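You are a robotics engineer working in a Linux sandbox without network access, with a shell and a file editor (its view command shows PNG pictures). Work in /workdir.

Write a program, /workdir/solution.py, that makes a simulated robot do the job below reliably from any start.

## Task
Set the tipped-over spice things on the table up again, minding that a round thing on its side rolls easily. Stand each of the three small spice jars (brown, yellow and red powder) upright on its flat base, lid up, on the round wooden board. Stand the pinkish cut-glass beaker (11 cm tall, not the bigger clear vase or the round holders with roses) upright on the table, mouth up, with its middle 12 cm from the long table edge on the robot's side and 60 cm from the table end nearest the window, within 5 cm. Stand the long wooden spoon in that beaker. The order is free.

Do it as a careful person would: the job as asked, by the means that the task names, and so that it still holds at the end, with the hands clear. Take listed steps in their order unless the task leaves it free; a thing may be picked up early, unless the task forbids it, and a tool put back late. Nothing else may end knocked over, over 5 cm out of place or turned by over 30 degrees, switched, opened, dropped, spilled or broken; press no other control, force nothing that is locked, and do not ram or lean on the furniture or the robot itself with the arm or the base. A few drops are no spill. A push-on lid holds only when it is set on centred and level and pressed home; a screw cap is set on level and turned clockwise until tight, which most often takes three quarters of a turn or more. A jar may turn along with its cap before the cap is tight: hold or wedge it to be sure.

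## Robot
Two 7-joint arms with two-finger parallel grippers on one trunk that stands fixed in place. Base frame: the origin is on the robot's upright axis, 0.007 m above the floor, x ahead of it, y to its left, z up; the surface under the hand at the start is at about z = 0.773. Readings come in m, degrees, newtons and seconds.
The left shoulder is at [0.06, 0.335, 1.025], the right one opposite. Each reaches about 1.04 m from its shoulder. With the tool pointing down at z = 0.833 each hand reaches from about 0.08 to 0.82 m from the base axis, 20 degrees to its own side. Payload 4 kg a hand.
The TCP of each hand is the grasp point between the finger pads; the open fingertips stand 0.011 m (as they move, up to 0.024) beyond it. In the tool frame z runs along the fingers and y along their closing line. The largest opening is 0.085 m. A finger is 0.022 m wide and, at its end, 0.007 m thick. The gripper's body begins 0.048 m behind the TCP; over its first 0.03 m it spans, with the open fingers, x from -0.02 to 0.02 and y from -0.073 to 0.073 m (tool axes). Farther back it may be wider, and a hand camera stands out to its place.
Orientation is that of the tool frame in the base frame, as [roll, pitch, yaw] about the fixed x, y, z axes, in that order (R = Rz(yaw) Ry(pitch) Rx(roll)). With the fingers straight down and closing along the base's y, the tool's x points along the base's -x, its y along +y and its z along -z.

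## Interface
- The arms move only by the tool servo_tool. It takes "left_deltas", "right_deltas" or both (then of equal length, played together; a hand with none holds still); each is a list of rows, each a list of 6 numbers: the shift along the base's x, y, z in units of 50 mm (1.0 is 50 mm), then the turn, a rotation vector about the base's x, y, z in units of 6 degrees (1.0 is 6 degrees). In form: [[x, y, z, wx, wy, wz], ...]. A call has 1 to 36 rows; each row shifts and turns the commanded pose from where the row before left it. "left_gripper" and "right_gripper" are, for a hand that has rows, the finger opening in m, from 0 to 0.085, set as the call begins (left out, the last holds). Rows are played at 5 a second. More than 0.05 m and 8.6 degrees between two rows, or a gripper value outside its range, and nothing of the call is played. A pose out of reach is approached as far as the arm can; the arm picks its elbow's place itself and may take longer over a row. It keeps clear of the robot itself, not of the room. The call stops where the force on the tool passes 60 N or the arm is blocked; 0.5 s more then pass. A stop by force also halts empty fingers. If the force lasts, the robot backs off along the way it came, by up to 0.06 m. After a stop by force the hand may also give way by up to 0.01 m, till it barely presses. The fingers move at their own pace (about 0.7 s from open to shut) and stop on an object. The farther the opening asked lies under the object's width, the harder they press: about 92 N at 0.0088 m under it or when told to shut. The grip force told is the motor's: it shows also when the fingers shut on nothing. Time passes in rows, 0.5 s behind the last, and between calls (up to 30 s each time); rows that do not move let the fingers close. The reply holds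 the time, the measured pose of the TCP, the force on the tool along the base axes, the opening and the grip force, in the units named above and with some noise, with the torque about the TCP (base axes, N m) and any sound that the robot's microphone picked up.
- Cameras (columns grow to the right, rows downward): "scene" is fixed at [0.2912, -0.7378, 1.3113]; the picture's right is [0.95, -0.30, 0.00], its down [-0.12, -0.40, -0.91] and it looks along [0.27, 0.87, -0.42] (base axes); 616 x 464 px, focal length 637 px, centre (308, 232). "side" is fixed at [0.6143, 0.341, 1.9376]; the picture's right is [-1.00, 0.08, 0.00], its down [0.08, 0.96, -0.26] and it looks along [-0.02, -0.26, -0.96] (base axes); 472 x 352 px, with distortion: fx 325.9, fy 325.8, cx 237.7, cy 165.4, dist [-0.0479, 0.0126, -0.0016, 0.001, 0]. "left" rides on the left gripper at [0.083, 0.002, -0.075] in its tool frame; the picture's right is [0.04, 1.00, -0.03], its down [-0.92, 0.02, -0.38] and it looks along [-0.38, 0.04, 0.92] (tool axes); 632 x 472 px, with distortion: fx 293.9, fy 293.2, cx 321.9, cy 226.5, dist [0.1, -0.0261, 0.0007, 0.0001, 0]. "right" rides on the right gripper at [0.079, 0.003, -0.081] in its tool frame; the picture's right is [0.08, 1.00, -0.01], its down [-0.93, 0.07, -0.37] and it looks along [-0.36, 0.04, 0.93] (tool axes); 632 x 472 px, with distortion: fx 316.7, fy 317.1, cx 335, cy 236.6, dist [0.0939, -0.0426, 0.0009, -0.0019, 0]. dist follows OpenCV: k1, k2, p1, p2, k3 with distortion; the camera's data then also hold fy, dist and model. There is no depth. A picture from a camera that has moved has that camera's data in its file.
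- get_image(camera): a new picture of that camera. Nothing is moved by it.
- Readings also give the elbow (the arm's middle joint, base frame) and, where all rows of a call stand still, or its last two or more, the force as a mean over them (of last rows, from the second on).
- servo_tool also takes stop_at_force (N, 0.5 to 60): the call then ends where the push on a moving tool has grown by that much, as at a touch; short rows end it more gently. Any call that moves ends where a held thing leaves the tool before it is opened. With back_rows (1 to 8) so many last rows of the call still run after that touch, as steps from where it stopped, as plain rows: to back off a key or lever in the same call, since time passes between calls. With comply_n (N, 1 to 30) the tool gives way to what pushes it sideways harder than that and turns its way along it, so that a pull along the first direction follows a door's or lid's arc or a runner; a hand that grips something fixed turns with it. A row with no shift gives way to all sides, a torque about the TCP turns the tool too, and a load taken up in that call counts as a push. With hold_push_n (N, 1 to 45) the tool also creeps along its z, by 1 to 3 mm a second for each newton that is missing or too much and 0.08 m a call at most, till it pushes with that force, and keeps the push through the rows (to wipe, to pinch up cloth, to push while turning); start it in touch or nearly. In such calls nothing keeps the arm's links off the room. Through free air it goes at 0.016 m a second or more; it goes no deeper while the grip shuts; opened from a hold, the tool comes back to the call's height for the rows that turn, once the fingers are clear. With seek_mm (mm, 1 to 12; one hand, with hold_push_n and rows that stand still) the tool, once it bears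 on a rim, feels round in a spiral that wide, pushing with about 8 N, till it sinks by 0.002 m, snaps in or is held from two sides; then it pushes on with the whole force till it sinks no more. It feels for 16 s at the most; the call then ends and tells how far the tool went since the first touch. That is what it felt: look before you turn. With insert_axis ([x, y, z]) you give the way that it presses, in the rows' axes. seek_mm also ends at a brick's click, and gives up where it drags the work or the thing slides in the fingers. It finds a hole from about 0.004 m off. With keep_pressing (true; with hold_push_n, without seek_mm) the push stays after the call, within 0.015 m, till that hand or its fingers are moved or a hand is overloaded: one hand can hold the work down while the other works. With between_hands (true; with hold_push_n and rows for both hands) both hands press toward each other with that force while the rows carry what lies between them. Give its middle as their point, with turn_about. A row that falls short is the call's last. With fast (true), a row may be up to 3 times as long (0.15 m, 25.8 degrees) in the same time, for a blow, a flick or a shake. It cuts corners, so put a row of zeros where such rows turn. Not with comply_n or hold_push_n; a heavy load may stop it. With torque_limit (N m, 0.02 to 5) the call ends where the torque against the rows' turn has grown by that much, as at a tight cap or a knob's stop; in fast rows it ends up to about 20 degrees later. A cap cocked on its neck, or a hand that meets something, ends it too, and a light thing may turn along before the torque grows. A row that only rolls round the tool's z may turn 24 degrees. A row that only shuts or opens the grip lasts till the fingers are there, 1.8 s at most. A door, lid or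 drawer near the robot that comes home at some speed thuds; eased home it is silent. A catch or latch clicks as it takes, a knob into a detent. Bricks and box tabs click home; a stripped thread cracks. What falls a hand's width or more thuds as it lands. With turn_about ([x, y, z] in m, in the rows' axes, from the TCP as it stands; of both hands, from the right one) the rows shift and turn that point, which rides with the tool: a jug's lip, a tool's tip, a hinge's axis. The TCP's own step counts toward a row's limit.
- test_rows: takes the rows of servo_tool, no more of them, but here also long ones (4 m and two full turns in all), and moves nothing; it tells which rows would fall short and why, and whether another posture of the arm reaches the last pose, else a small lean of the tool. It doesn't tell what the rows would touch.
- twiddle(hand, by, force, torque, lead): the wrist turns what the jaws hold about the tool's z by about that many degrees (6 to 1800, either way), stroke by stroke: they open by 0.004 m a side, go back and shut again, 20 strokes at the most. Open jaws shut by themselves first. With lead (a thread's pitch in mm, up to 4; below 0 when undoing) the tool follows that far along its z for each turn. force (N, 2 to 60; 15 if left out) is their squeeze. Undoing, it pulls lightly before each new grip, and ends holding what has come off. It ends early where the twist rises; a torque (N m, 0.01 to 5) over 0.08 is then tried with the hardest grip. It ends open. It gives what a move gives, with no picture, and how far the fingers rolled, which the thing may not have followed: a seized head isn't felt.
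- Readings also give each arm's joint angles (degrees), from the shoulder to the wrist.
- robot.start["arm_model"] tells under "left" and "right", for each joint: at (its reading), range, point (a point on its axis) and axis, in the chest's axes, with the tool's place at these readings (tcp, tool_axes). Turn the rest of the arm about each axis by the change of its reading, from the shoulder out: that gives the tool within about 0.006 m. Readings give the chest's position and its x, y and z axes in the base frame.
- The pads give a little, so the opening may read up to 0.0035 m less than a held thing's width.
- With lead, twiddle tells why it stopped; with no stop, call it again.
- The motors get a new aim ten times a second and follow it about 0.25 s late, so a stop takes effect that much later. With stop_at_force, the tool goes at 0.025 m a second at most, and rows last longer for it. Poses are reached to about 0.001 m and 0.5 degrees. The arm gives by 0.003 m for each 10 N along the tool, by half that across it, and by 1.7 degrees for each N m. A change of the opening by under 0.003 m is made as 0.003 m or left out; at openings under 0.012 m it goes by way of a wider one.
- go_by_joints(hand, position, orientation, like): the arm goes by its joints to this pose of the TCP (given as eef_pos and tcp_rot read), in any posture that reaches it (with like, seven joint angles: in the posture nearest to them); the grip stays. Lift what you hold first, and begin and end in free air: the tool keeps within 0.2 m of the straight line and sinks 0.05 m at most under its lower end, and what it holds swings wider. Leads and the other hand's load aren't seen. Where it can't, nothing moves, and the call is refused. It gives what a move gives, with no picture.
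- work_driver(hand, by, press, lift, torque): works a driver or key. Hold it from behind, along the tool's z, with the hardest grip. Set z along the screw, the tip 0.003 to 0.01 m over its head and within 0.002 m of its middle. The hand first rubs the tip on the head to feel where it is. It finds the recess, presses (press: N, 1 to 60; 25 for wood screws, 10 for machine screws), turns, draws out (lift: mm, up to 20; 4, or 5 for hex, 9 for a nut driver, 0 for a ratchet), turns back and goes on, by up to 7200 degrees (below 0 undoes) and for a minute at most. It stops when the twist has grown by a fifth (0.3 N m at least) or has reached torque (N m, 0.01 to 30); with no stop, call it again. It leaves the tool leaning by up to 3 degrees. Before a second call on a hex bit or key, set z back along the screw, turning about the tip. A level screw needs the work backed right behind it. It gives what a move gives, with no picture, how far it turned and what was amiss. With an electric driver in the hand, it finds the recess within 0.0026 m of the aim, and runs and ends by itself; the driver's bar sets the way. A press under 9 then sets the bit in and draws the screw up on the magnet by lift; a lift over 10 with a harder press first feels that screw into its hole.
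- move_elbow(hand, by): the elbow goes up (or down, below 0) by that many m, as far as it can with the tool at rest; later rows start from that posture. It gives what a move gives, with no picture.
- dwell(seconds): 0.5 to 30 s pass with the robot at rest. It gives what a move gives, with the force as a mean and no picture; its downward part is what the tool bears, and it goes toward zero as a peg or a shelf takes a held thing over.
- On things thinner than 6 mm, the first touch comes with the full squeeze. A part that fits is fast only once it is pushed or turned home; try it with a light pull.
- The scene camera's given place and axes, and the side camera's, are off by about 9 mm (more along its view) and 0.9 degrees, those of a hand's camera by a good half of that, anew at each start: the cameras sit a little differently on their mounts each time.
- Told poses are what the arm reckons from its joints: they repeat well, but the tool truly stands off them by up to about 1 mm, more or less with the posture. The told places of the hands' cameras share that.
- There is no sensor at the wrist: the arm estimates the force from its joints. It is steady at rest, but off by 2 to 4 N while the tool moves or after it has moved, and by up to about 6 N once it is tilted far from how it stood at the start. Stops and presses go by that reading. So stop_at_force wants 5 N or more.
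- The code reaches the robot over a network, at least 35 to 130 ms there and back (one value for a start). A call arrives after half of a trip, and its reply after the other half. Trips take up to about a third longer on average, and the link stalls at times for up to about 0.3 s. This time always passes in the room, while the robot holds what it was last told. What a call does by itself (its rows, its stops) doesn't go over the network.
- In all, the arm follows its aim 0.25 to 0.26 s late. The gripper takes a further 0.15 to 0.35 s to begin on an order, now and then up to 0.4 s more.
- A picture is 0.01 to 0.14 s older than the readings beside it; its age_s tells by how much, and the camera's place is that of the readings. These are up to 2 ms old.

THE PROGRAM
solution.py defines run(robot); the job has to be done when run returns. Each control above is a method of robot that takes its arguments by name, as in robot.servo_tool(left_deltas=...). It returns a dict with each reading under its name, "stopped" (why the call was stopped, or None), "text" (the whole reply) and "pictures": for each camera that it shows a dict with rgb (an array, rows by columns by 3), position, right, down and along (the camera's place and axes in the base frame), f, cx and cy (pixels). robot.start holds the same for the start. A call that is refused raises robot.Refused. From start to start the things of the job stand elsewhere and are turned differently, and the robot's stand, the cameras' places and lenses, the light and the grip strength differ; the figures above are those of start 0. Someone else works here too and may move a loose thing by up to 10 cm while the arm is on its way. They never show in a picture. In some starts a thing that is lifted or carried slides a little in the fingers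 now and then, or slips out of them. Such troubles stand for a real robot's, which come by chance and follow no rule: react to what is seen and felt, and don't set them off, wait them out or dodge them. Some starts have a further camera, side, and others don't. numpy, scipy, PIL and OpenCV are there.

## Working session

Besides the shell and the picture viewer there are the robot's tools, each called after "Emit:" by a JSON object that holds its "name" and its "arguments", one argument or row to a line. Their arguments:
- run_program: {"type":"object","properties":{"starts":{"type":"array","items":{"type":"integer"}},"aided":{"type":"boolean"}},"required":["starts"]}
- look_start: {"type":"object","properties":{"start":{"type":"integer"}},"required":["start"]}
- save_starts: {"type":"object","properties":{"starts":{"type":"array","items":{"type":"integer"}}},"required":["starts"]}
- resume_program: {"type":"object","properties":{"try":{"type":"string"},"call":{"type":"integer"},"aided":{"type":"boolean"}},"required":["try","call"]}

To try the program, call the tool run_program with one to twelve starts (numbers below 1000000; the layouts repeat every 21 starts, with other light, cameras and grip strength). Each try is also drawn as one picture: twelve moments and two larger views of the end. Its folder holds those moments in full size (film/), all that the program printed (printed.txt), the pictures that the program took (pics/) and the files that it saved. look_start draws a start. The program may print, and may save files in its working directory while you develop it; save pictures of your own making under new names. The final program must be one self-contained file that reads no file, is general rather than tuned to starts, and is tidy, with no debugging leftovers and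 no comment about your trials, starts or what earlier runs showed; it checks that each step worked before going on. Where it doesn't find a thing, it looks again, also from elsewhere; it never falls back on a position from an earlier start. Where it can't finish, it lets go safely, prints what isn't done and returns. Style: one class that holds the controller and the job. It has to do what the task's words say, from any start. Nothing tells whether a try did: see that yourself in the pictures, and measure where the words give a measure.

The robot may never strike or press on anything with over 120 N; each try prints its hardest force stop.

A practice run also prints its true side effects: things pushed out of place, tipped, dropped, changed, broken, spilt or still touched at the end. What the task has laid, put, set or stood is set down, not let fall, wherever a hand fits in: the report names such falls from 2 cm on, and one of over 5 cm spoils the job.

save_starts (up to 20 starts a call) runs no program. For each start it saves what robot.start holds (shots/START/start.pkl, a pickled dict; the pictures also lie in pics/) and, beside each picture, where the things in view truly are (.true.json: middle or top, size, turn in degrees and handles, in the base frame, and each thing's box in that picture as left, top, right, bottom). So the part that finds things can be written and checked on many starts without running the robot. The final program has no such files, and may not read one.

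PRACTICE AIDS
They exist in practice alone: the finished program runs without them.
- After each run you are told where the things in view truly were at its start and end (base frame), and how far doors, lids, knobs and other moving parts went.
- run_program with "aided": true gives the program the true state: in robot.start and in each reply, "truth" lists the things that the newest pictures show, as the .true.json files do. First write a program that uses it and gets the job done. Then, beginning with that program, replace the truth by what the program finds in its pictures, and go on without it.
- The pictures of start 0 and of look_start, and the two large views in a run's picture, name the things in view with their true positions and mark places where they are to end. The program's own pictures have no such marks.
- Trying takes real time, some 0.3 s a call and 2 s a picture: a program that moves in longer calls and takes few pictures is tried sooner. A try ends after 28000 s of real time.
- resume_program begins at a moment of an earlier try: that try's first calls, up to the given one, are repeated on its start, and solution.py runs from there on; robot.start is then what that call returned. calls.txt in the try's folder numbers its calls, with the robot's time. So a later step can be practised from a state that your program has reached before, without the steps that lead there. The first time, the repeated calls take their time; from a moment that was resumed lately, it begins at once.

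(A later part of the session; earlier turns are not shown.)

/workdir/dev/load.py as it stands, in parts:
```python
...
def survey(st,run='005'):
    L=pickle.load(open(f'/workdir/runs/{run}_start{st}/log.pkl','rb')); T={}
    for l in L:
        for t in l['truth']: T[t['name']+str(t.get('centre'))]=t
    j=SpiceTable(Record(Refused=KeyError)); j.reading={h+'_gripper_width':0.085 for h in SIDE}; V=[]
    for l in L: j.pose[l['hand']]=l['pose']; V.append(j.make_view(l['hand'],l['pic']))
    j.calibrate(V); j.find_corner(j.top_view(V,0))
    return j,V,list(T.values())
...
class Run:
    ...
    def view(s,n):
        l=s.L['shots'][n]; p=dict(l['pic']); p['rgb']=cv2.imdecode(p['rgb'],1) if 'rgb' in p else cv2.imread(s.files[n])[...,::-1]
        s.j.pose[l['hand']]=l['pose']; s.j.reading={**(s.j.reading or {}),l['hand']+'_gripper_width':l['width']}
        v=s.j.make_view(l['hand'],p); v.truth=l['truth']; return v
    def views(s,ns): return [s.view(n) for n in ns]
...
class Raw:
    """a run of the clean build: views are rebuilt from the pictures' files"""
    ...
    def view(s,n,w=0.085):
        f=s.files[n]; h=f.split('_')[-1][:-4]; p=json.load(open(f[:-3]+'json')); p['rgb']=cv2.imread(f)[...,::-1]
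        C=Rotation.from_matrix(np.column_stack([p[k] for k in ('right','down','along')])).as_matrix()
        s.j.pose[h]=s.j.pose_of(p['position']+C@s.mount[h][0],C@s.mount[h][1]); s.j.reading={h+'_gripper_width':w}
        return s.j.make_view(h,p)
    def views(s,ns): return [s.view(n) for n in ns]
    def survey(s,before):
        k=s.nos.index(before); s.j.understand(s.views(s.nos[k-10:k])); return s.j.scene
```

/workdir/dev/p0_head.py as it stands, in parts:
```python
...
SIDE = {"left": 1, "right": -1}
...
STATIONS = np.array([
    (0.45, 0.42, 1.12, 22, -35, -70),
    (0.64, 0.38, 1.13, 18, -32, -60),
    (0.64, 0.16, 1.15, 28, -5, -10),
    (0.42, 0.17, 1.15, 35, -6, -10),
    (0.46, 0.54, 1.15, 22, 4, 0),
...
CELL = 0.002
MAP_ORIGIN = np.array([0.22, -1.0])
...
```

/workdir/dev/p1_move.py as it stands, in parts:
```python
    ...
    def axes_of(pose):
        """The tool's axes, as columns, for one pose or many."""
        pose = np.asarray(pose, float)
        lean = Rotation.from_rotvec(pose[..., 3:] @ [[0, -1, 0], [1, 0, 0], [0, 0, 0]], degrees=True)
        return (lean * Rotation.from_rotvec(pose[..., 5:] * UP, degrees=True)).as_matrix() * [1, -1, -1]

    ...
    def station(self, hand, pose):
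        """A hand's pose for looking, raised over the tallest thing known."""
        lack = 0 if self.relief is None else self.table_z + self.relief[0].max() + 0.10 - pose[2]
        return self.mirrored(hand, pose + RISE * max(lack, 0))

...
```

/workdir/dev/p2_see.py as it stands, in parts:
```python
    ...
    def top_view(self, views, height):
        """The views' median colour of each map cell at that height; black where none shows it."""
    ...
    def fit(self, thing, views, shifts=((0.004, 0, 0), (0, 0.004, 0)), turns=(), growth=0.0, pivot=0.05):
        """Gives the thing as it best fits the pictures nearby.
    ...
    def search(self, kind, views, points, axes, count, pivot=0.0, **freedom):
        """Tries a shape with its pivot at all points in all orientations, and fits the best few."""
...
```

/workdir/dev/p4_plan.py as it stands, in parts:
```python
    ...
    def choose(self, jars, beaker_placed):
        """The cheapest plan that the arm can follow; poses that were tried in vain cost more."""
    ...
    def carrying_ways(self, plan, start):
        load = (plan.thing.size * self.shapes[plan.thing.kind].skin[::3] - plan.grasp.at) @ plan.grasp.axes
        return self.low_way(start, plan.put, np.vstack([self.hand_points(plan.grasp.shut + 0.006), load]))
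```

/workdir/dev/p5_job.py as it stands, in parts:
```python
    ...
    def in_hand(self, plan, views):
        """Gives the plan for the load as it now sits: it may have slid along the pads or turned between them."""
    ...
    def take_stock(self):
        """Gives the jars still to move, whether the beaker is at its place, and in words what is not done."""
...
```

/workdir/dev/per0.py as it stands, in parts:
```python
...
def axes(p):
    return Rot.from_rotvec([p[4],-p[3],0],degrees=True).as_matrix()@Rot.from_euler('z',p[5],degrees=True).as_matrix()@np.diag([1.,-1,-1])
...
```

View /workdir/runs/018_start106/film.png

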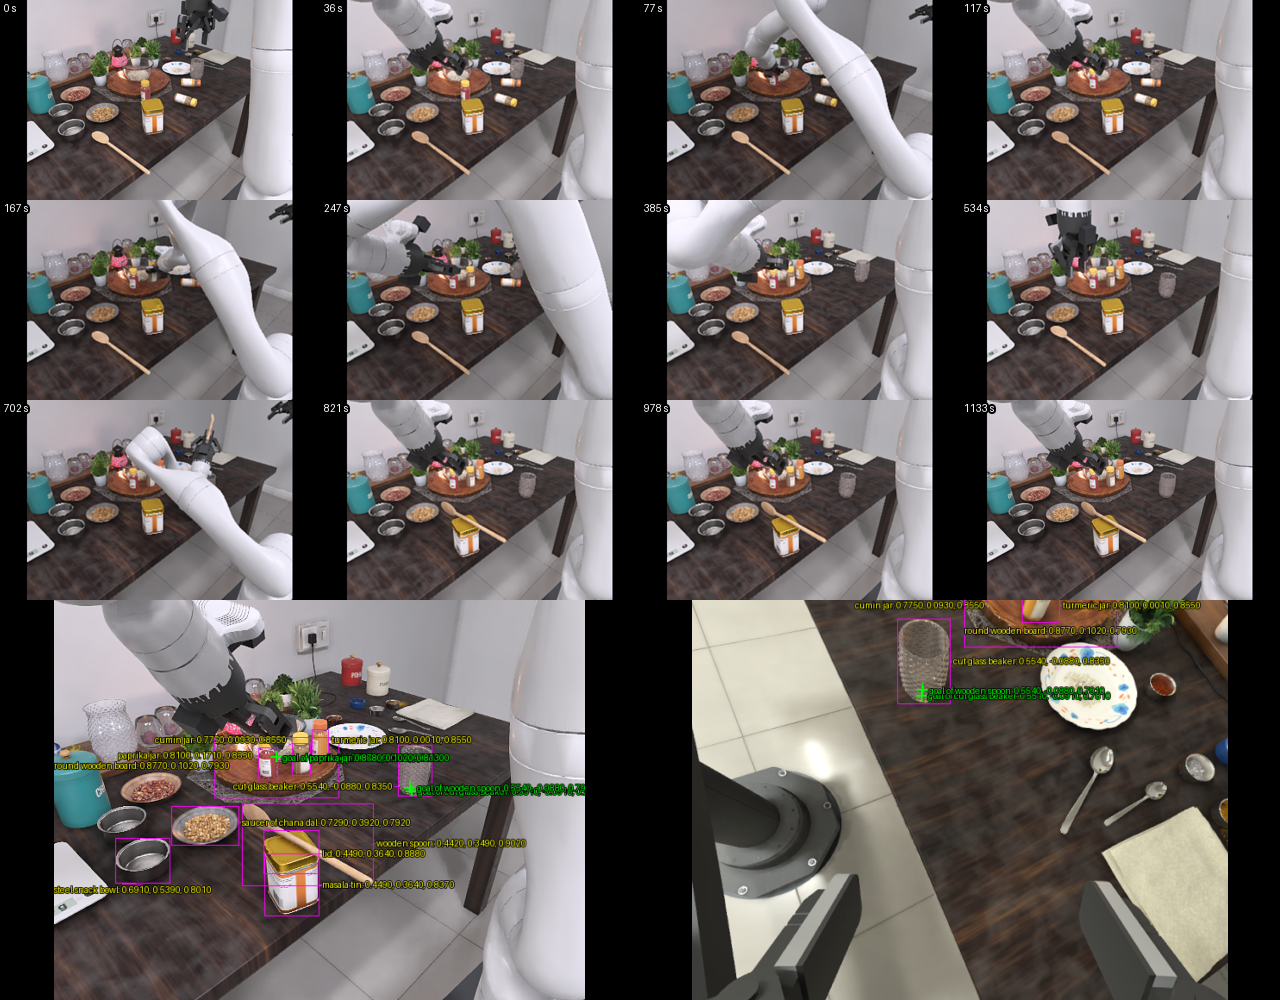

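```bash
cd /workdir && cat runs/018_start106/printed.txt | cut -c1-140; ls runs/018_start106/pics | grep png | sed 's/_left.png/l/;s/_right.png/r/' | tr '\n' ' '; echo; awk '{printf "%s:%s:%s ", $1,$2,substr($4,1,3)}' runs/018_start106/calls.txt | cut -c3200-6800
```

```text
Looking again, since the spoon is no longer where it was.
Looking again, since the spoon could not be set down.
Looking again, since what is left was not found or is out of reach.
Looking again, since what is left was not found or is out of reach.
Looking again, since what is left was not found or is out of reach.
Looking again, since what is left was not found or is out of reach.
Looking again, since what is left was not found or is out of reach.
Not done: standing the spoon in the beaker.
000l 000r 000_scene.png 000_side.png 001l 002r 010l 011r 013l 014r 017l 018r 020l 021r 024l 025r 038l 040l 052l 053r 055l 056r 059l 060r 073l 074r 077l 078r 080l 081r 084l 085r 087l 088r 101l 103l 116l 117r 119l 120r 122l 123r 126l 127r 139l 140r 142l 143r 146l 147r 149l 150r 152l 153r 164r 166r 180l 181r 193l 194r 196l 197r 199l 200r 202l 203r 205l 206r 217r 219r 230l 231r 233l 234r 236l 237r 239l 240r 242l 243r 255l 256r 258l 259r 261l 262r 264l 265r 267l 268r 279r 281r 297l 298r 309l 310r 312l 313r 315l 316r 318l 319r 321l 322r 332l 334l 344l 345r 347l 348r 350l 351r 353l 354r 356l 357r 368l 370l 395l 396r 412l 413r 415l 416r 418l 419r 422l 423r 425l 426r 438l 439r 446l 447r 457l 458r 493l 494r 517l 518r 520l 521r 523l 524r 526l 527r 529l 530r 541l 542r 544l 545r 547l 548r 551l 552r 554l 555r 566l 567r 569l 570r 572l 573r 575l 576r 578l 579r 590l 591r 593l 594r 596l 597r 599l 600r 602l 603r 614l 615r 617l 618r 620l 621r 623l 624r 626l 627r 638l 639r 641l 642r 644l 645r 647l 648r 650l 651r 
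et 242:439.0:ser 243:441.2:ser 244:441.5:tes 245:443.2:ser 246:444.6:ser 247:446.2:ser 248:447.7:ser 249:449.4:ser 250:451.0:ser 251:452.6:ser 252:454.6:ser 253:456.2:ser 254:458.1:ser 255:459.4:ser 256:459.5:get 257:459.8:get 258:461.1:ser 259:464.2:ser 260:466.3:ser 261:468.9:ser 262:471.1:ser 263:477.1:go_ 264:479.2:ser 265:480.7:go_ 266:482.0:ser 267:482.1:get 268:482.3:get 269:484.4:ser 270:484.5:get 271:484.7:get 272:487.8:ser 273:487.9:get 274:488.1:get 275:490.4:ser 276:490.5:get 277:490.7:get 278:493.8:ser 279:493.9:get 280:494.1:get 281:495.8:ser 282:500.5:go_ 283:502.2:ser 284:507.0:go_ 285:515.5:tes 286:515.6:tes 287:517.2:ser 288:522.7:ser 289:522.8:get 290:525.5:ser 291:525.6:get 292:527.3:dwe 293:529.0:ser 294:531.7:ser 295:534.1:ser 296:540.6:go_ 297:542.5:ser 298:543.7:go_ 299:545.5:ser 300:545.6:get 301:545.9:get 302:548.1:ser 303:548.3:get 304:548.5:get 305:551.6:ser 306:551.7:get 307:551.9:get 308:554.2:ser 309:554.4:get 310:554.5:get 311:557.6:ser 312:557.8:get 313:558.0:get 314:559.6:ser 315:564.9:go_ 316:566.6:ser 317:571.9:go_ 318:591.3:tes 319:591.5:tes 320:593.1:ser 321:598.8:ser 322:598.9:get 323:601.6:ser 324:601.7:get 325:604.7:ser 326:607.0:ser 327:607.2:tes 328:608.6:ser 329:610.3:ser 330:611.8:ser 331:613.2:ser 332:614.9:ser 333:616.5:ser 334:618.2:ser 335:619.6:ser 336:621.5:ser 337:623.3:ser 338:624.9:ser 339:626.6:ser 340:628.0:ser 341:629.7:ser 342:631.1:ser 343:632.4:ser 344:633.9:ser 345:635.3:ser 346:636.9:ser 347:638.1:ser 348:638.3:get 349:638.5:get 350:638.9:tes 351:640.3:ser 352:641.9:ser 353:643.8:ser 354:645.9:ser 355:647.7:ser 356:649.0:ser 357:650.2:ser 358:651.7:ser 359:652.9:ser 360:654.1:ser 361:655.3:ser 362:656.8:ser 363:658.2:ser 364:659.9:ser 365:660.0:get 366:660.1:get 367:661.9:ser 368:662.0:get 369:662.2:get 370:663.8:ser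 371:663.9:get 372:664.1:get 373:665.8:ser 374:666.0:get 375:666.2:get 376:667.8:ser 377:667.9:get 378:668.1:get 379:668.5:tes 380:669.9:ser 381:671.4:ser 382:673.0:ser 383:674.4:ser 384:675.9:ser 385:677.5:ser 386:680.8:ser 387:682.4:ser 388:684.2:ser 389:685.9:ser 390:686.1:get 391:686.2:get 392:686.6:tes 393:688.1:ser 394:691.4:ser 395:693.4:ser 396:695.4:ser 397:696.9:ser 398:697.0:get 399:697.2:get 400:697.6:tes 401:699.6:ser 402:701.9:ser 403:703.7:ser 404:705.5:ser 405:707.2:ser 406:708.9:ser 407:710.3:ser 408:710.4:get 409:710.6:get 410:712.4:dwe 411:712.7:tes 412:714.2:ser 413:715.6:ser 414:717.1:ser 415:718.3:ser 416:719.6:ser 417:720.8:ser 418:722.0:ser 419:723.5:ser 420:724.7:ser 421:726.1:ser 422:727.4:ser 423:728.8:ser 424:730.1:ser 425:731.5:ser 426:732.8:ser 427:734.2:ser 428:735.7:ser 429:737.1:ser 430:738.5:ser 431:739.8:ser 432:741.0:ser 433:742.5:ser 434:743.7:ser 435:744.9:ser 436:746.4:ser 437:747.6:ser 438:749.3:ser 439:750.8:ser 440:753.0:ser 441:754.9:ser 442:756.5:ser 443:756.6:get 444:756.8:get 445:757.2:tes 446:758.6:ser 447:760.3:ser 448:761.9:ser 449:763.6:ser 450:765.0:ser 451:766.6:ser 452:768.1:ser 453:769.7:ser 454:771.2:ser 455:772.8:ser 456:774.3:ser 457:775.6:ser 458:776.9:ser 459:779.2:ser 460:781.8:ser 461:783.9:ser 462:791.4:go_ 463:793.2:ser 464:794.5:go_ 465:796.3:ser 466:796.5:get 467:796.7:get 468:798.5:ser 469:798.7:get 470:798.9:get 471:801.9:ser 472:802.1:get 473:802.3:get 474:804.5:ser 475:804.7:get 476:804.9:get 477:808.2:ser 478:808.3:get 479:808.5:get 480:810.2:ser 481:814.8:go_ 482:816.5:ser 483:821.1:go_ 484:852.7:ser 485:853.6:go_ 486:855.3:ser 487:856.2:go_ 488:857.6:ser 489:857.8:get 490:858.0:get 491:860.3:ser 492:860.4:get 493:860.6:get 494:863.6:ser 495:863.8:get 496:864.0:get 497:866.2:ser 498:866.4:get 
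```

```bash
cd /workdir && python - <<'E'
import cv2,numpy as np,glob
d='runs/018_start106/pics/'
ims=[cv2.putText(cv2.resize(cv2.imread(glob.glob(d+f'{n}_*.png')[0]),None,fx=.55,fy=.55,interpolation=cv2.INTER_AREA),str(n),(5,20),0,.7,(0,255,0),2) for n in (334,370,395,396,412,413,425,426,438,439,446,447,457,458,493,494)]
cv2.imwrite('/tmp/a.png',np.vstack([np.hstack(ims[i:i+4]) for i in (0,4,8,12)]))
E
```

```text
(no output)
```

View /tmp/a.png

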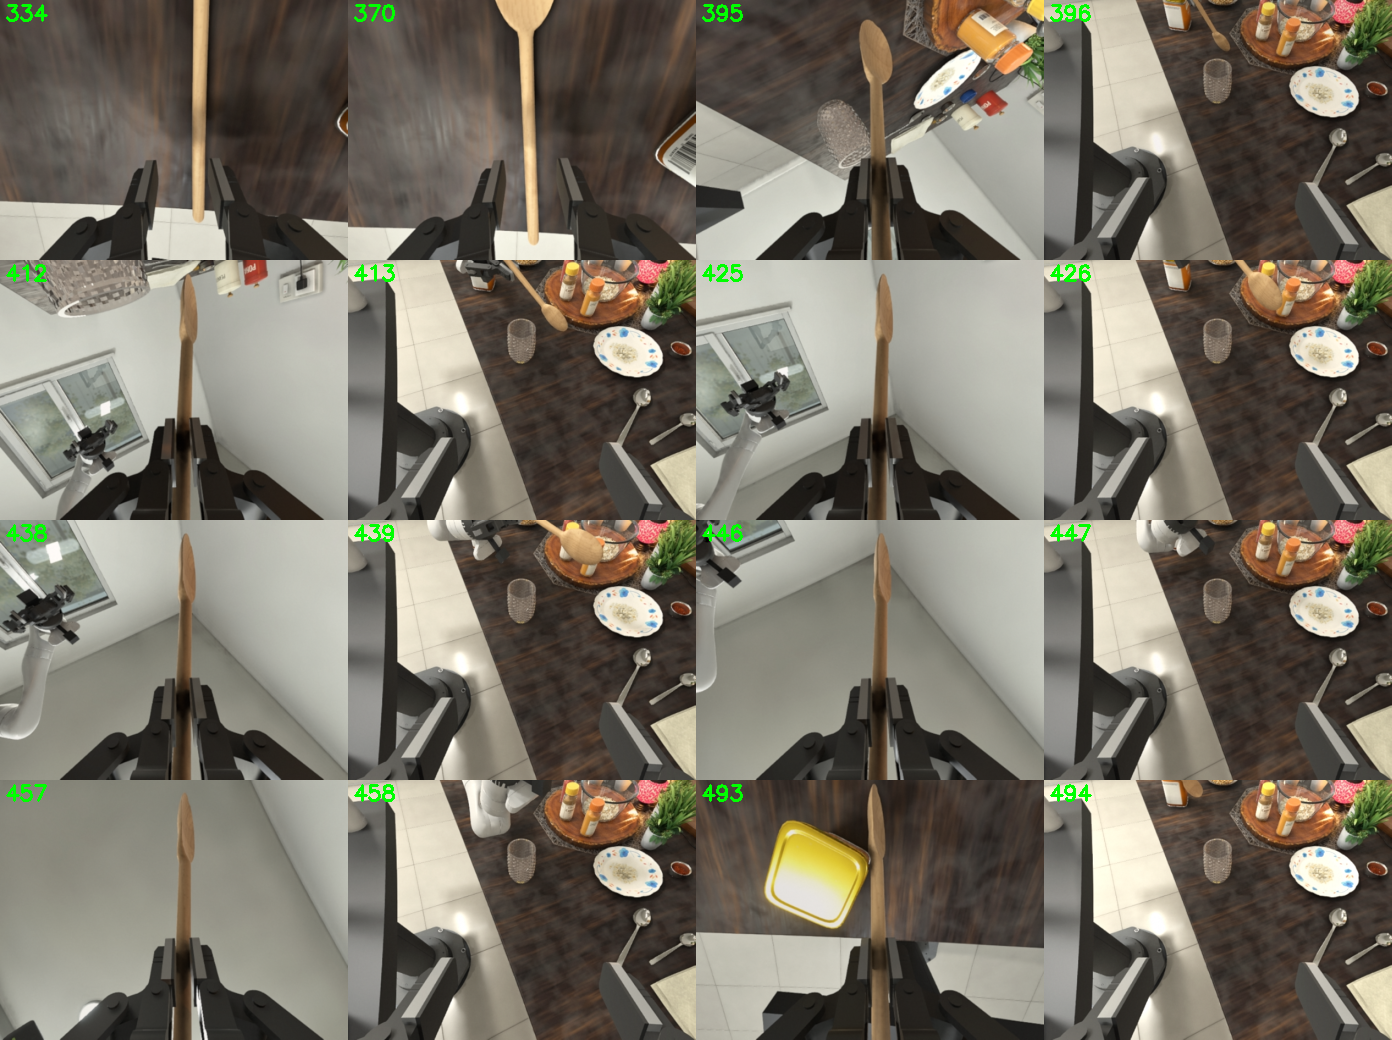

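```bash
cd /workdir && grep "^INHAND" runs/00[789]*/dbg.txt runs/011*/dbg.txt runs/013*/dbg.txt | python -c "
import sys,re
n=0
for l in sys.stdin:
    n+=1
    m=re.search(r'slide \[(.*?)\] turn (\d+)',l); s=[abs(int(x)) for x in m[1].split()]
    a=re.findall(r'\[([-\d ]+)\]',l)
    if max(s)>6 or int(m[2])>7 or any(max(abs(int(x)) for x in k.split())>7 for k in a[1:]): print(l.strip().replace('runs/','').replace('/dbg.txt:INHAND',''))
print(n)"; cd dev; cat > t25.py <<'E'
from load import *
r=Raw('018_start106'); j=r.j
for n,m in ((332,334),(368,370)):
    sp=r.survey(n).spoon; print(n,sp.at,sp.axes[:,2],sp.size,sp.score)
    for k in (n,m):
        v=r.view(k,0.036)
        for _ in range(3):
            f=j.fit(sp,[v],turns=[0.015],pivot=0.17); print('  ',k,np.int32(1000*(f.at-sp.at)@sp.axes),np.degrees(f.axes[:,2]@sp.axes[:,1]).round(1),round(f.score,2))
        sp=f
E
python t25.py
```

```text
332 [0.642 0.478 0.785] [-0.984 -0.176  0.   ] 1.0134646850111502 0.9785946042807016
   332 [0 0 0] 0.1 1.0
   332 [0 0 0] 0.1 1.0
   332 [0 0 0] 0.1 1.0
   334 [  0  -6 -20] 0.8 0.57
   334 [  0 -15 -20] 0.1 0.84
   334 [  0  -6 -20] 0.8 0.57
368 [0.677 0.467 0.785] [-0.986 -0.167  0.   ] 1.019678029617286 0.9920750689940366
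   368 [0 0 0] -0.1 0.97
   368 [0 0 0] -0.1 0.97
   368 [0 0 0] -0.1 0.97
   370 [0 0 0] 0.0 0.97
   370 [0 0 0] -0.0 0.97
   370 [0 0 0] 0.0 0.97Traceback (most recent call last):
  File "<string>", line 6, in <module>
    m=re.search(r'slide \[(.*?)\] turn (\d+)',l); s=[abs(int(x)) for x in m[1].split()]
                                                                          ~^^^
TypeError: 'NoneType' object is not subscriptable
```

```bash
cd /workdir && grep "^INHAND" runs/00[789]*/dbg.txt runs/011*/dbg.txt runs/013*/dbg.txt | python -c "
import sys,re
n=0
for l in sys.stdin:
    m=re.search(r'slide \[(.*?)\] turn (\d+)',l)
    if not m: continue
    n+=1; s=[abs(int(x)) for x in m[1].split()]
    a=re.findall(r'\[([-\d ]+)\]',l)
    if max(s)>6 or int(m[2])>7 or any(max(abs(int(x)) for x in k.split())>7 for k in a[1:]): print(l.strip().replace('runs/','').replace('/dbg.txt:INHAND',''))
print(n)"; grep -h "^INHAND" runs/00[67]*/dbg.txt | grep spoon | cut -c1-200 | head -20
```

```text
008_start1 124 sc0.68/0.68 slide [ 0  0 -7] turn 1 fit wooden spoon [6 3 9] assumed  spoon [3 0 3]
008_start1 128 sc0.71/0.71 slide [ 0  0 -7] turn 1 fit wooden spoon [5 1 9] assumed  spoon [2 0 3]
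008_start1 132 sc0.74/0.75 slide [  0  -1 -14] turn 1 fit wooden spoon [ 5 -1 17] assumed  spoon [2 0 3]
008_start1 136 sc0.61/0.60 slide [  0   1 -11] turn 0 fit wooden spoon [ 4  0 14] assumed  spoon [2 0 3]
008_start1 138 sc0.59/0.59 slide [  0   0 -11] turn 0 fit wooden spoon [ 4 -1 14] assumed  spoon [2 0 3]
008_start11 102 sc0.85/0.85 slide [ 1  0 -7] turn 0 fit wooden spoon [ 0 -2  2] assumed oon [ 0  2 -3]
008_start13 36 sc0.61/0.57 slide [ 0  0 -8] turn 2 fit cumin jar [ 0 -5  8] assumed in jar [0 0 2]
008_start14 74 sc0.69/0.69 slide [8 0 0] turn 4 fit turmeric jar [-1  2  0] assumed jar [-1 -7  1]
008_start14 76 sc0.71/0.70 slide [8 0 0] turn 4 fit turmeric jar [0 1 1] assumed jar [-2 -7  1]
008_start14 78 sc0.66/0.65 slide [8 0 0] turn 4 fit turmeric jar [0 1 1] assumed jar [-3 -7  0]
008_start14 80 sc0.56/0.40 slide [7 1 0] turn 4 fit turmeric jar [0 0 0] assumed jar [-4 -7  0]
008_start14 82 sc0.45/0.40 slide [7 0 0] turn 5 fit turmeric jar [-1  1  0] assumed jar [-4 -6  0]
008_start14 116 sc0.80/0.80 slide [ -1   0 -10] turn 3 fit wooden spoon [3 1 8] assumed oon [-3  0  0]
008_start14 118 sc0.80/0.80 slide [-1  0 -8] turn 3 fit wooden spoon [3 0 6] assumed oon [-2  0  0]
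008_start14 122 sc0.74/0.76 slide [-1  0 -9] turn 3 fit wooden spoon [3 0 8] assumed oon [-2  0  0]
008_start14 126 sc0.68/0.69 slide [-1  0 -7] turn 3 fit wooden spoon [1 0 6] assumed oon [-3  1  0]
008_start14 128 sc0.72/0.72 slide [-1  0 -7] turn 6 fit wooden spoon [0 0 5] assumed oon [-6  3 -2]
008_start14 130 sc0.77/0.77 slide [ 0  0 -3] turn 0 fit wooden spoon [ 1 -1  8] assumed oon [ 0 -1  5]
008_start16 100 sc0.86/0.87 slide [ -1   0 -14] turn 1 fit wooden spoon [ 2 -6  9] assumed oon [ 0  0 -2]
008_start16 108 sc0.65/0.65 slide [-1  0 -9] turn 0 fit wooden spoon [ 1 -2  5] assumed oon [ 0  0 -3]
008_start16 112 sc0.62/0.63 slide [-1  0 -8] turn 0 fit wooden spoon [ 0 -1  5] assumed oon [ 0 -1 -2]
008_start16 114 sc0.65/0.64 slide [-1  0 -7] turn 1 fit wooden spoon [ 0 -2  4] assumed oon [ 0 -1 -2]
008_start4 36 sc0.58/0.60 slide [19  0 -1] turn 3 fit cumin jar [ 0 -1  4] assumed  [-18   7   5]
008_start4 104 sc0.55/0.65 slide [9 0 0] turn 12 fit wooden spoon [ 1 -2 -6] assumed oon [-8 10  5]
008_start4 106 sc0.65/0.65 slide [-8  0  4] turn 3 fit wooden spoon [-1  0 -6] assumed oon [ 2 -4 -5]
008_start4 108 sc0.61/0.62 slide [-8  0 -3] turn 4 fit wooden spoon [ 0 -2  0] assumed oon [ 2 -3 -5]
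008_start4 110 sc0.58/0.59 slide [-8  0 -3] turn 4 fit wooden spoon [ 0 -3  0] assumed oon [ 2 -4 -5]
008_start4 112 sc0.58/0.61 slide [-8  0  0] turn 3 fit wooden spoon [ 0  0 -1] assumed oon [ 2 -3 -5]
008_start4 114 sc0.63/0.63 slide [-8  0 -5] turn 4 fit wooden spoon [ 1 -3  3] assumed oon [ 3 -4 -5]
008_start4 116 sc0.61/0.59 slide [-7  0  2] turn 3 fit wooden spoon [ 0  0 -5] assumed oon [ 3 -4 -5]
008_start4 118 sc0.57/0.58 slide [-8  0  5] turn 3 fit wooden spoon [  0   0 -10] assumed oon [ 3 -3 -7]
008_start4 120 sc0.54/0.59 slide [-7  0  4] turn 5 fit wooden spoon [  0  -1 -10] assumed oon [ 2 -3 -7]
008_start5 116 sc0.77/0.77 slide [-1  0 -8] turn 0 fit wooden spoon [ 1 -3  3] assumed oon [ 0  0 -4]
008_start5 120 sc0.85/0.86 slide [-1  0 -8] turn 1 fit wooden spoon [ 1 -3  3] assumed oon [ 0 -1 -4]
008_start5 124 sc0.90/0.90 slide [ 0  0 -8] turn 1 fit wooden spoon [ 1 -2  3] assumed oon [ 0 -1 -4]
008_start7 38 sc0.56/0.56 slide [-1  0 -6] turn 2 fit cumin jar [ 0 -2 10] assumed jar [ 1 -1  4]
008_start7 96 sc0.98/0.98 slide [ -4   0 -13] turn 2 fit wooden spoon [ 5  0 10] assumed oon [ 0 -2 -2]
008_start7 98 sc0.78/0.79 slide [ 1  0 11] turn 4 fit wooden spoon [-1  0  0] assumed oon [-1  0 11]
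008_start7 100 sc0.76/0.77 slide [ 1  0 11] turn 4 fit wooden spoon [-1  0  1] assumed oon [ 0  1 11]
008_start7 102 sc0.74/0.75 slide [ 1  0 10] turn 4 fit wooden spoon [-1  0  1] assumed oon [ 0  0 11]
008_start7 104 sc0.70/0.70 slide [2 0 9] turn 4 fit wooden spoon [0 0 2] assumed oon [ 0  0 11]
008_start7 106 sc0.70/0.71 slide [ 2  0 12] turn 4 fit wooden spoon [ 0 -1  0] assumed oon [ 0  0 12]
008_start8 100 sc0.61/0.61 slide [ -1   0 -11] turn 1 fit wooden spoon [ 1 -2  5] assumed oon [ 0  3 -5]
008_start8 106 sc0.58/0.59 slide [-1  0 -7] turn 2 fit wooden spoon [1 0 1] assumed oon [ 0  2 -6]
008_start8 108 sc0.61/0.62 slide [-1  0 -8] turn 3 fit wooden spoon [ 2 -2  3] assumed oon [ 0  1 -5]
009_start17 138 sc0.83/0.83 slide [9 0 0] turn 2 fit wooden spoon [-2 -5 -3] assumed  spoon [1 1 0]
009_start17 142 sc0.78/0.78 slide [7 0 0] turn 2 fit wooden spoon [-1 -4 -1] assumed  spoon [1 1 1]
009_start18 110 sc0.95/0.95 slide [ -1   0 -16] turn 1 fit wooden spoon [11  0  6] assumed oon [ 0 -2 -3]
009_start18 112 sc0.79/0.79 slide [ 1  0 13] turn 0 fit wooden spoon [ 0 -2  0] assumed oon [ 4 -3 11]
009_start18 114 sc0.79/0.79 slide [ 1  0 15] turn 0 fit wooden spoon [ 0 -2 -2] assumed oon [ 5 -3 12]
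009_start18 116 sc0.77/0.77 slide [ 1  0 14] turn 1 fit wooden spoon [ 0 -1 -1] assumed oon [ 3 -3 12]
009_start18 118 sc0.76/0.76 slide [ 0  0 14] turn 1 fit wooden spoon [ 0 -2 -2] assumed oon [ 3 -4 11]
009_start18 120 sc0.75/0.75 slide [ 0  0 14] turn 1 fit wooden spoon [ 0 -2 -1] assumed oon [ 2 -4 12]
009_start18 122 sc0.75/0.75 slide [ 0  0 15] turn 1 fit wooden spoon [ 0 -1 -2] assumed oon [ 1 -4 12]
009_start18 124 sc0.72/0.73 slide [ 0  0 12] turn 0 fit wooden spoon [ 0 -2  0] assumed oon [ 1 -4 12]
009_start18 126 sc0.71/0.72 slide [ 1  0 12] turn 0 fit wooden spoon [ 0 -2  0] assumed oon [ 0 -3 12]
009_start19 90 sc0.86/0.89 slide [  0   0 -10] turn 0 fit wooden spoon [5 0 4] assumed oon [-1 -1 -2]
009_start19 94 sc0.77/0.83 slide [ 0  0 -8] turn 1 fit wooden spoon [5 0 3] assumed oon [ 0  0 -2]
009_start20 14 sc0.64/0.58 slide [ 0  0 18] turn 2 fit paprika jar [0 0 2] assumed jar [-1  0 20]
009_start20 66 sc0.54/0.61 slide [14  0  0] turn 0 fit turmeric jar [ 0 -1  1] assumed  [-10  -5  11]
009_start20 68 sc0.58/0.66 slide [14  0  1] turn 1 fit turmeric jar [ 0 -1  2] assumed  [-12  -5   8]
009_start20 70 sc0.41/0.56 slide [15  0  2] turn 1 fit turmeric jar [0 0 0] assumed  [-12  -6   6]
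009_start20 114 sc0.80/0.80 slide [  0   0 -11] turn 1 fit wooden spoon [4 0 4] assumed oon [-2 -1 -4]
009_start20 116 sc0.72/0.72 slide [  0   0 -10] turn 1 fit wooden spoon [3 0 4] assumed oon [-1  0 -4]
009_start23 106 sc0.88/0.88 slide [  0   0 -11] turn 1 fit wooden spoon [ 2 -4  5] assumed oon [ 0  0 -4]
009_start23 108 sc0.86/0.85 slide [-1  0 -9] turn 1 fit wooden spoon [ 1 -3  4] assumed oon [ 0  0 -4]
009_start23 110 sc0.81/0.81 slide [ 0  0 -7] turn 2 fit wooden spoon [ 1 -2  2] assumed oon [ 0  0 -4]
009_start23 114 sc0.69/0.69 slide [ 0  0 -8] turn 1 fit wooden spoon [ 1 -3  2] assumed oon [ 0 -1 -5]
009_start23 124 sc0.68/0.68 slide [ 0  0 -9] turn 3 fit wooden spoon [ 2 -2  3] assumed oon [ 1 -1 -4]
009_start24 120 sc0.64/0.59 slide [-1  0  4] turn 2 fit wooden spoon [-1  2 -8] assumed oon [ 0  0 -4]
009_start27 96 sc0.86/0.86 slide [ 0  0 -9] turn 1 fit wooden spoon [ 2 -5  6] assumed oon [ 1 -1  0]
009_start27 98 sc0.87/0.87 slide [  0   0 -10] turn 1 fit wooden spoon [ 2 -6  8] assumed oon [ 1 -2  0]
009_start27 112 sc0.76/0.76 slide [  1   0 -16] turn 2 fit wooden spoon [ 4 -4 15] assumed oon [ 1 -1  0]
009_start27 114 sc0.68/0.69 slide [ 0 -1  3] turn 0 fit wooden spoon [ 2 -4 11] assumed oon [ 4 -4 15]
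009_start27 116 sc0.69/0.69 slide [ 0 -1  7] turn 1 fit wooden spoon [ 2 -3  7] assumed oon [ 4 -4 15]
009_start29 36 sc0.57/0.75 slide [16  0  0] turn 1 fit cumin jar [0 0 0] assumed  [-13   5   7]
009_start29 38 sc0.47/0.64 slide [16  0  1] turn 2 fit cumin jar [0 0 0] assumed  [-14   3   4]
009_start29 40 sc0.60/0.70 slide [14  0  0] turn 1 fit cumin jar [0 0 3] assumed  [-15   2   3]
009_start29 42 sc0.63/0.67 slide [17  1  1] turn 1 fit cumin jar [1 1 1] assumed  [-15   0   2]
009_start29 108 sc0.72/0.72 slide [-1  0 -7] turn 0 fit wooden spoon [ 0 -2  2] assumed oon [ 0  0 -4]
009_start29 112 sc0.71/0.71 slide [-1  0 -8] turn 1 fit wooden spoon [ 1 -2  3] assumed oon [ 0  0 -4]
009_start30 112 sc0.77/0.77 slide [-1  0 -9] turn 1 fit wooden spoon [4 0 3] assumed oon [-1 -2 -3]
009_start30 116 sc0.87/0.87 slide [ -1   0 -12] turn 1 fit wooden spoon [5 0 6] assumed oon [ 0 -2 -4]
009_start30 118 sc0.77/0.77 slide [ -1   0 -10] turn 1 fit wooden spoon [3 0 4] assumed oon [-1 -1 -4]
009_start30 120 sc0.62/0.62 slide [ 0  0 -7] turn 1 fit wooden spoon [ 2 -1  1] assumed oon [ 0 -1 -5]
009_start33 14 sc0.74/0.74 slide [-2  0 18] turn 4 fit paprika jar [ 0 -1  2] assumed jar [ 0 -1 20]
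009_start33 34 sc0.52/0.52 slide [ 4  0 -2] turn 9 fit cumin jar [ 2 -2  1] assumed in jar [0 0 1]
011_start900002 46 sc0.48/0.47 slide [ 4  0 -7] turn 5 fit cumin jar [1 7 2] assumed in jar [0 0 0]
011_start900002 50 sc0.52/0.52 slide [ 0  0 -7] turn 2 fit cumin jar [-1  3  8] assumed in jar [0 0 1]
011_start900002 56 sc0.46/0.51 slide [ 1  0 -1] turn 3 fit cumin jar [1 0 9] assumed in jar [0 0 8]
011_start900009 112 sc0.77/0.77 slide [1 0 1] turn 9 fit wooden spoon [ 1 -1 -2] assumed oon [-3  1 -2]
011_start900011 119 sc0.99/0.99 slide [ 0  0 -8] turn 1 fit wooden spoon [3 0 4] assumed oon [ 0  0 -3]
011_start900011 121 sc0.98/0.97 slide [ 0  0 -9] turn 1 fit wooden spoon [3 0 5] assumed oon [ 0 -1 -3]
011_start900011 125 sc0.87/0.86 slide [  2   0 -10] turn 2 fit wooden spoon [ 4 -1  4] assumed oon [ 0  0 -3]
011_start900011 131 sc0.95/0.96 slide [  0   0 -10] turn 1 fit wooden spoon [ 3 -1  6] assumed oon [ 0  0 -3]
011_start900012 120 sc0.12/0.39 slide [0 0 0] turn 0 fit cut glass beaker [11 -3 17] assumed ker [11 -3 17]
011_start900012 122 sc0.20/0.30 slide [0 0 0] turn 0 fit cut glass beaker [ 0  0 11] assumed ker [ 0  0 11]
011_start900012 124 sc0.16/0.44 slide [-9  1  1] turn 30 fit cut glass beaker [ 0 -1 -2] assumed ker [-1  0 13]
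011_start900012 126 sc0.27/0.38 slide [0 0 0] turn 0 fit cut glass beaker [ 3  4 21] assumed ker [ 3  4 21]
011_start900012 128 sc0.33/0.33 slide [0 0 0] turn 0 fit cut glass beaker [ 3  4 25] assumed ker [ 3  4 25]
011_start900012 142 sc0.55/0.55 slide [5 0 0] turn 3 fit cut glass beaker [ -3 662  61] assumed  [ -3 664  61]
011_start900012 144 sc0.46/0.46 slide [-1 -1  2] turn 2 fit cut glass beaker [-13 495  34] assumed  [-11 495  36]
011_start900012 178 sc0.17/0.42 slide [-7  1  0] turn 50 fit cut glass beaker [3 0 0] assumed  [ 32 -14   1]
011_start900012 180 sc0.60/0.64 slide [ 0 -1  2] turn 18 fit cut glass beaker [1 0 2] assumed ker [-3 12  3]
011_start900012 204 sc0.16/0.62 slide [-10   0  -3] turn 49 fit cut glass beaker [0 0 6] assumed ker [ 9  7 31]
011_start900012 348 sc0.27/0.54 slide [-7  1  0] turn 29 fit cut glass beaker [-1 -3  0] assumed ker [ 2 10  6]
011_start900012 374 sc0.22/0.51 slide [-7  0 -1] turn 23 fit cut glass beaker [0 0 1] assumed ker [ 8 -3  5]
011_start900016 162 sc0.81/0.81 slide [ 0  0 -9] turn 1 fit wooden spoon [ 0 -3  2] assumed oon [-2  0 -5]
013_start900018 134 sc0.71/0.71 slide [-1  0 -7] turn 0 fit wooden spoon [ 1 -1  5] assumed oon [ 0  0 -2]
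938
INHAND 78 spoon [ 0.506 -0.162  1.057] ax[ 0.   -0.21  0.98] sz1.00 sc0.76 ~wooden spoon [ 0 -5  5] | assumed spoon [ 0.507 -0.159  1.052] ax[ 0.   -0.23  0.97] sz1.00 sc0.92 ~wooden spoon [ 1 -1  0]
INHAND 82 spoon [ 0.579 -0.091  1.059] ax[ 0.05 -0.27  0.96] sz1.02 sc0.74 ~wooden spoon [ 0 -8 -3] | assumed spoon [ 0.578 -0.086  1.062] ax[ 0.04 -0.22  0.97] sz1.02 sc0.96 ~wooden spoon [ 0 -3  0]
INHAND 65 spoon [ 0.526 -0.209  1.052] ax[ 0.12 -0.15  0.98] sz1.02 sc0.77 ~wooden spoon [ 0  0 -3] | assumed spoon [ 0.526 -0.208  1.054] ax[ 0.14 -0.17  0.98] sz1.02 sc1.06 ~wooden spoon [ 0  0 -2]
INHAND 78 spoon [ 0.577 -0.256  1.059] ax[ 0.15 -0.19  0.97] sz1.01 sc0.75 ~wooden spoon [-1 -1 -6] | assumed spoon [ 0.579 -0.256  1.059] ax[ 0.14 -0.17  0.97] sz1.01 sc1.01 ~wooden spoon [ 0 -1 -5]
INHAND 85 spoon [ 0.543 -0.186  1.056] ax[ 0.14 -0.17  0.97] sz1.01 sc0.67 ~wooden spoon [ 0  0 -3] | assumed spoon [ 0.543 -0.187  1.056] ax[ 0.14 -0.17  0.98] sz1.01 sc1.02 ~wooden spoon [ 0 -1 -3]
INHAND 65 spoon [ 0.472 -0.233  1.056] ax[-0.07 -0.2   0.98] sz1.00 sc0.66 ~wooden spoon [0 0 0] | assumed spoon [ 0.471 -0.234  1.055] ax[-0.08 -0.21  0.97] sz1.00 sc1.07 ~wooden spoon [ 0 -1 -1]
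INHAND 76 spoon [ 0.571 -0.191  1.058] ax[ 0.2  -0.17  0.96] sz1.00 sc0.83 ~wooden spoon [ 2 -2  6] | assumed spoon [ 0.57  -0.189  1.045] ax[ 0.18 -0.15  0.97] sz1.00 sc1.01 ~wooden spoon [ 0  0 -5]
INHAND 76 spoon [ 0.522 -0.181  1.054] ax[-0.03 -0.16  0.99] sz1.00 sc0.76 ~wooden spoon [-3 -1  0] | assumed spoon [ 0.525 -0.179  1.055] ax[-0.04 -0.22  0.98] sz1.00 sc1.05 ~wooden spoon [0 1 0]
INHAND 89 spoon [ 0.542 -0.211  1.046] ax[ 0.16 -0.19  0.97] sz1.01 sc0.63 ~wooden spoon [ 0  0 -3] | assumed spoon [ 0.542 -0.211  1.049] ax[ 0.15 -0.17  0.97] sz1.01 sc1.02 ~wooden spoon [1 0 0]
```

```bash
cd /workdir/dev; cat > t26.py <<'E'
from load import *
r=Raw('018_start106'); j=r.j
S=r.survey(368); j.can_follow=lambda *a:True
for t in S.things: print(t.kind,t.at,round(t.size,2),round(t.score,2))
for h in SIDE: j.pose[h]=j.station(h,STATIONS[0])
jars,placed,_=j.take_stock(); p=j.choose(jars,placed); print(p.cost,p.grasp.at,p.take,p.put)
W=j.carrying_ways(p,p.take)[0]; print(W[::2])
im=cv2.applyColorMap(np.uint8(np.clip(j.relief[0]*1250,0,255)),cv2.COLORMAP_JET)
k=r.nos.index(368); top=j.top_view(r.views(r.nos[k-10:k]),0.11)[...,::-1]
im=cv2.addWeighted(im,.5,top,.5,0)
for w in W[::2]:
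    A=j.axes_of(w)@p.grasp.axes.T; f=w[:3]-A@p.grasp.at
    a,b=[tuple(np.int32((q[:2]-MAP_ORIGIN)/CELL)[::-1]) for q in (f,f+0.3*A[:,2])]; cv2.line(im,a,b,(255,255,255),1)
cv2.imwrite('/tmp/a.png',cv2.resize(im[:340,380:860],None,fx=2,fy=2))
q=p
for n in (395,412,415,418,422,425,438,446,457,493):
    if n==493: q=p
    V=[r.view(n+1),r.view(n,0.0115)]; s=j.in_hand(q,V)
    print(n,j.pose['left'],np.int32(1000*(s.grasp.at-p.grasp.at)),np.degrees(Rotation.from_matrix(s.grasp.axes@p.grasp.axes.T).as_rotvec()).round())
    if np.linalg.norm(s.grasp.at@s.grasp.axes-q.grasp.at@q.grasp.axes)>0.016: q=s
E
python t26.py
```

```text
jar [0.774 0.094 0.804] 1.0 0.91
jar [0.81  0.172 0.804] 1.0 0.7
beaker [ 0.554 -0.089  0.779] 1.0 0.64
spoon [0.677 0.467 0.785] 1.02 0.99
bowl [0.901 0.089 0.809] 0.97 0.62
cup [0.525 0.279 0.785] 1.07 0.54
1.7927074490340982 [0.02  0.    0.173] [0.506 0.438 0.806 7.887 1.338 9.629] [   0.569   -0.094    0.963   64.839  -23.599 -200.   ]
[[   0.506    0.438    0.829    7.887    1.338    9.629]
 [   0.511    0.427    0.843    9.243    0.744    4.638]
 [   0.515    0.414    0.845   13.763   -1.235  -11.999]
 [   0.52     0.399    0.851   18.283   -3.214  -28.637]
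 [   0.524    0.38     0.945   22.803   -5.193  -45.274]
 [   0.529    0.356    0.958   27.323   -7.172  -61.911]
 [   0.533    0.327    0.964   31.843   -9.151  -78.548]
 [   0.538    0.292    0.964   36.363  -11.131  -95.186]
 [   0.542    0.251    0.964   40.883  -13.11  -111.823]
 [   0.547    0.204    0.964   45.403  -15.089 -128.46 ]
 [   0.551    0.152    0.964   49.923  -17.068 -145.097]
 [   0.556    0.095    0.964   54.443  -19.047 -161.734]
 [   0.56     0.034    0.967   58.963  -21.026 -178.372]
 [   0.565   -0.029    1.093   63.483  -23.006 -195.009]
 [   0.569   -0.094    1.092   64.839  -23.599 -200.   ]]
395 [  0.542   0.09    0.971  25.353 -38.818  82.145] [24  0 30] [-0. 31. -0.]
412 [  0.547  -0.01    0.989  42.107 -72.601 105.685] [24  0 30] [-0. 31. -0.]
415 [  0.547  -0.017   1.011  44.103 -75.094 108.167] [24  0 30] [-0. 31. -0.]
418 [  0.548  -0.021   1.025  44.27  -76.882 108.951] [24  0 30] [-0. 31. -0.]
422 [  0.548  -0.029   1.047  45.781 -79.26  110.621] [24  0 30] [-0. 31. -0.]
425 [  0.547  -0.033   1.062  46.502 -80.284 111.665] [24  0 30] [-0. 31. -0.]
438 [   0.554   -0.039    1.029   56.757 -100.487  113.97 ] [24  0 30] [-0. 31. -0.]
446 [   0.556   -0.04     1.082   63.223 -114.4    115.145] [24  0 30] [-0. 31. -0.]
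457 [   0.559   -0.09     1.172   66.519 -140.094  110.062] [24  0 30] [-0. 31. -0.]
493 [0.482 0.241 0.963 7.853 1.462 9.808] [23  0 66] [  1. -17.  -0.]
```

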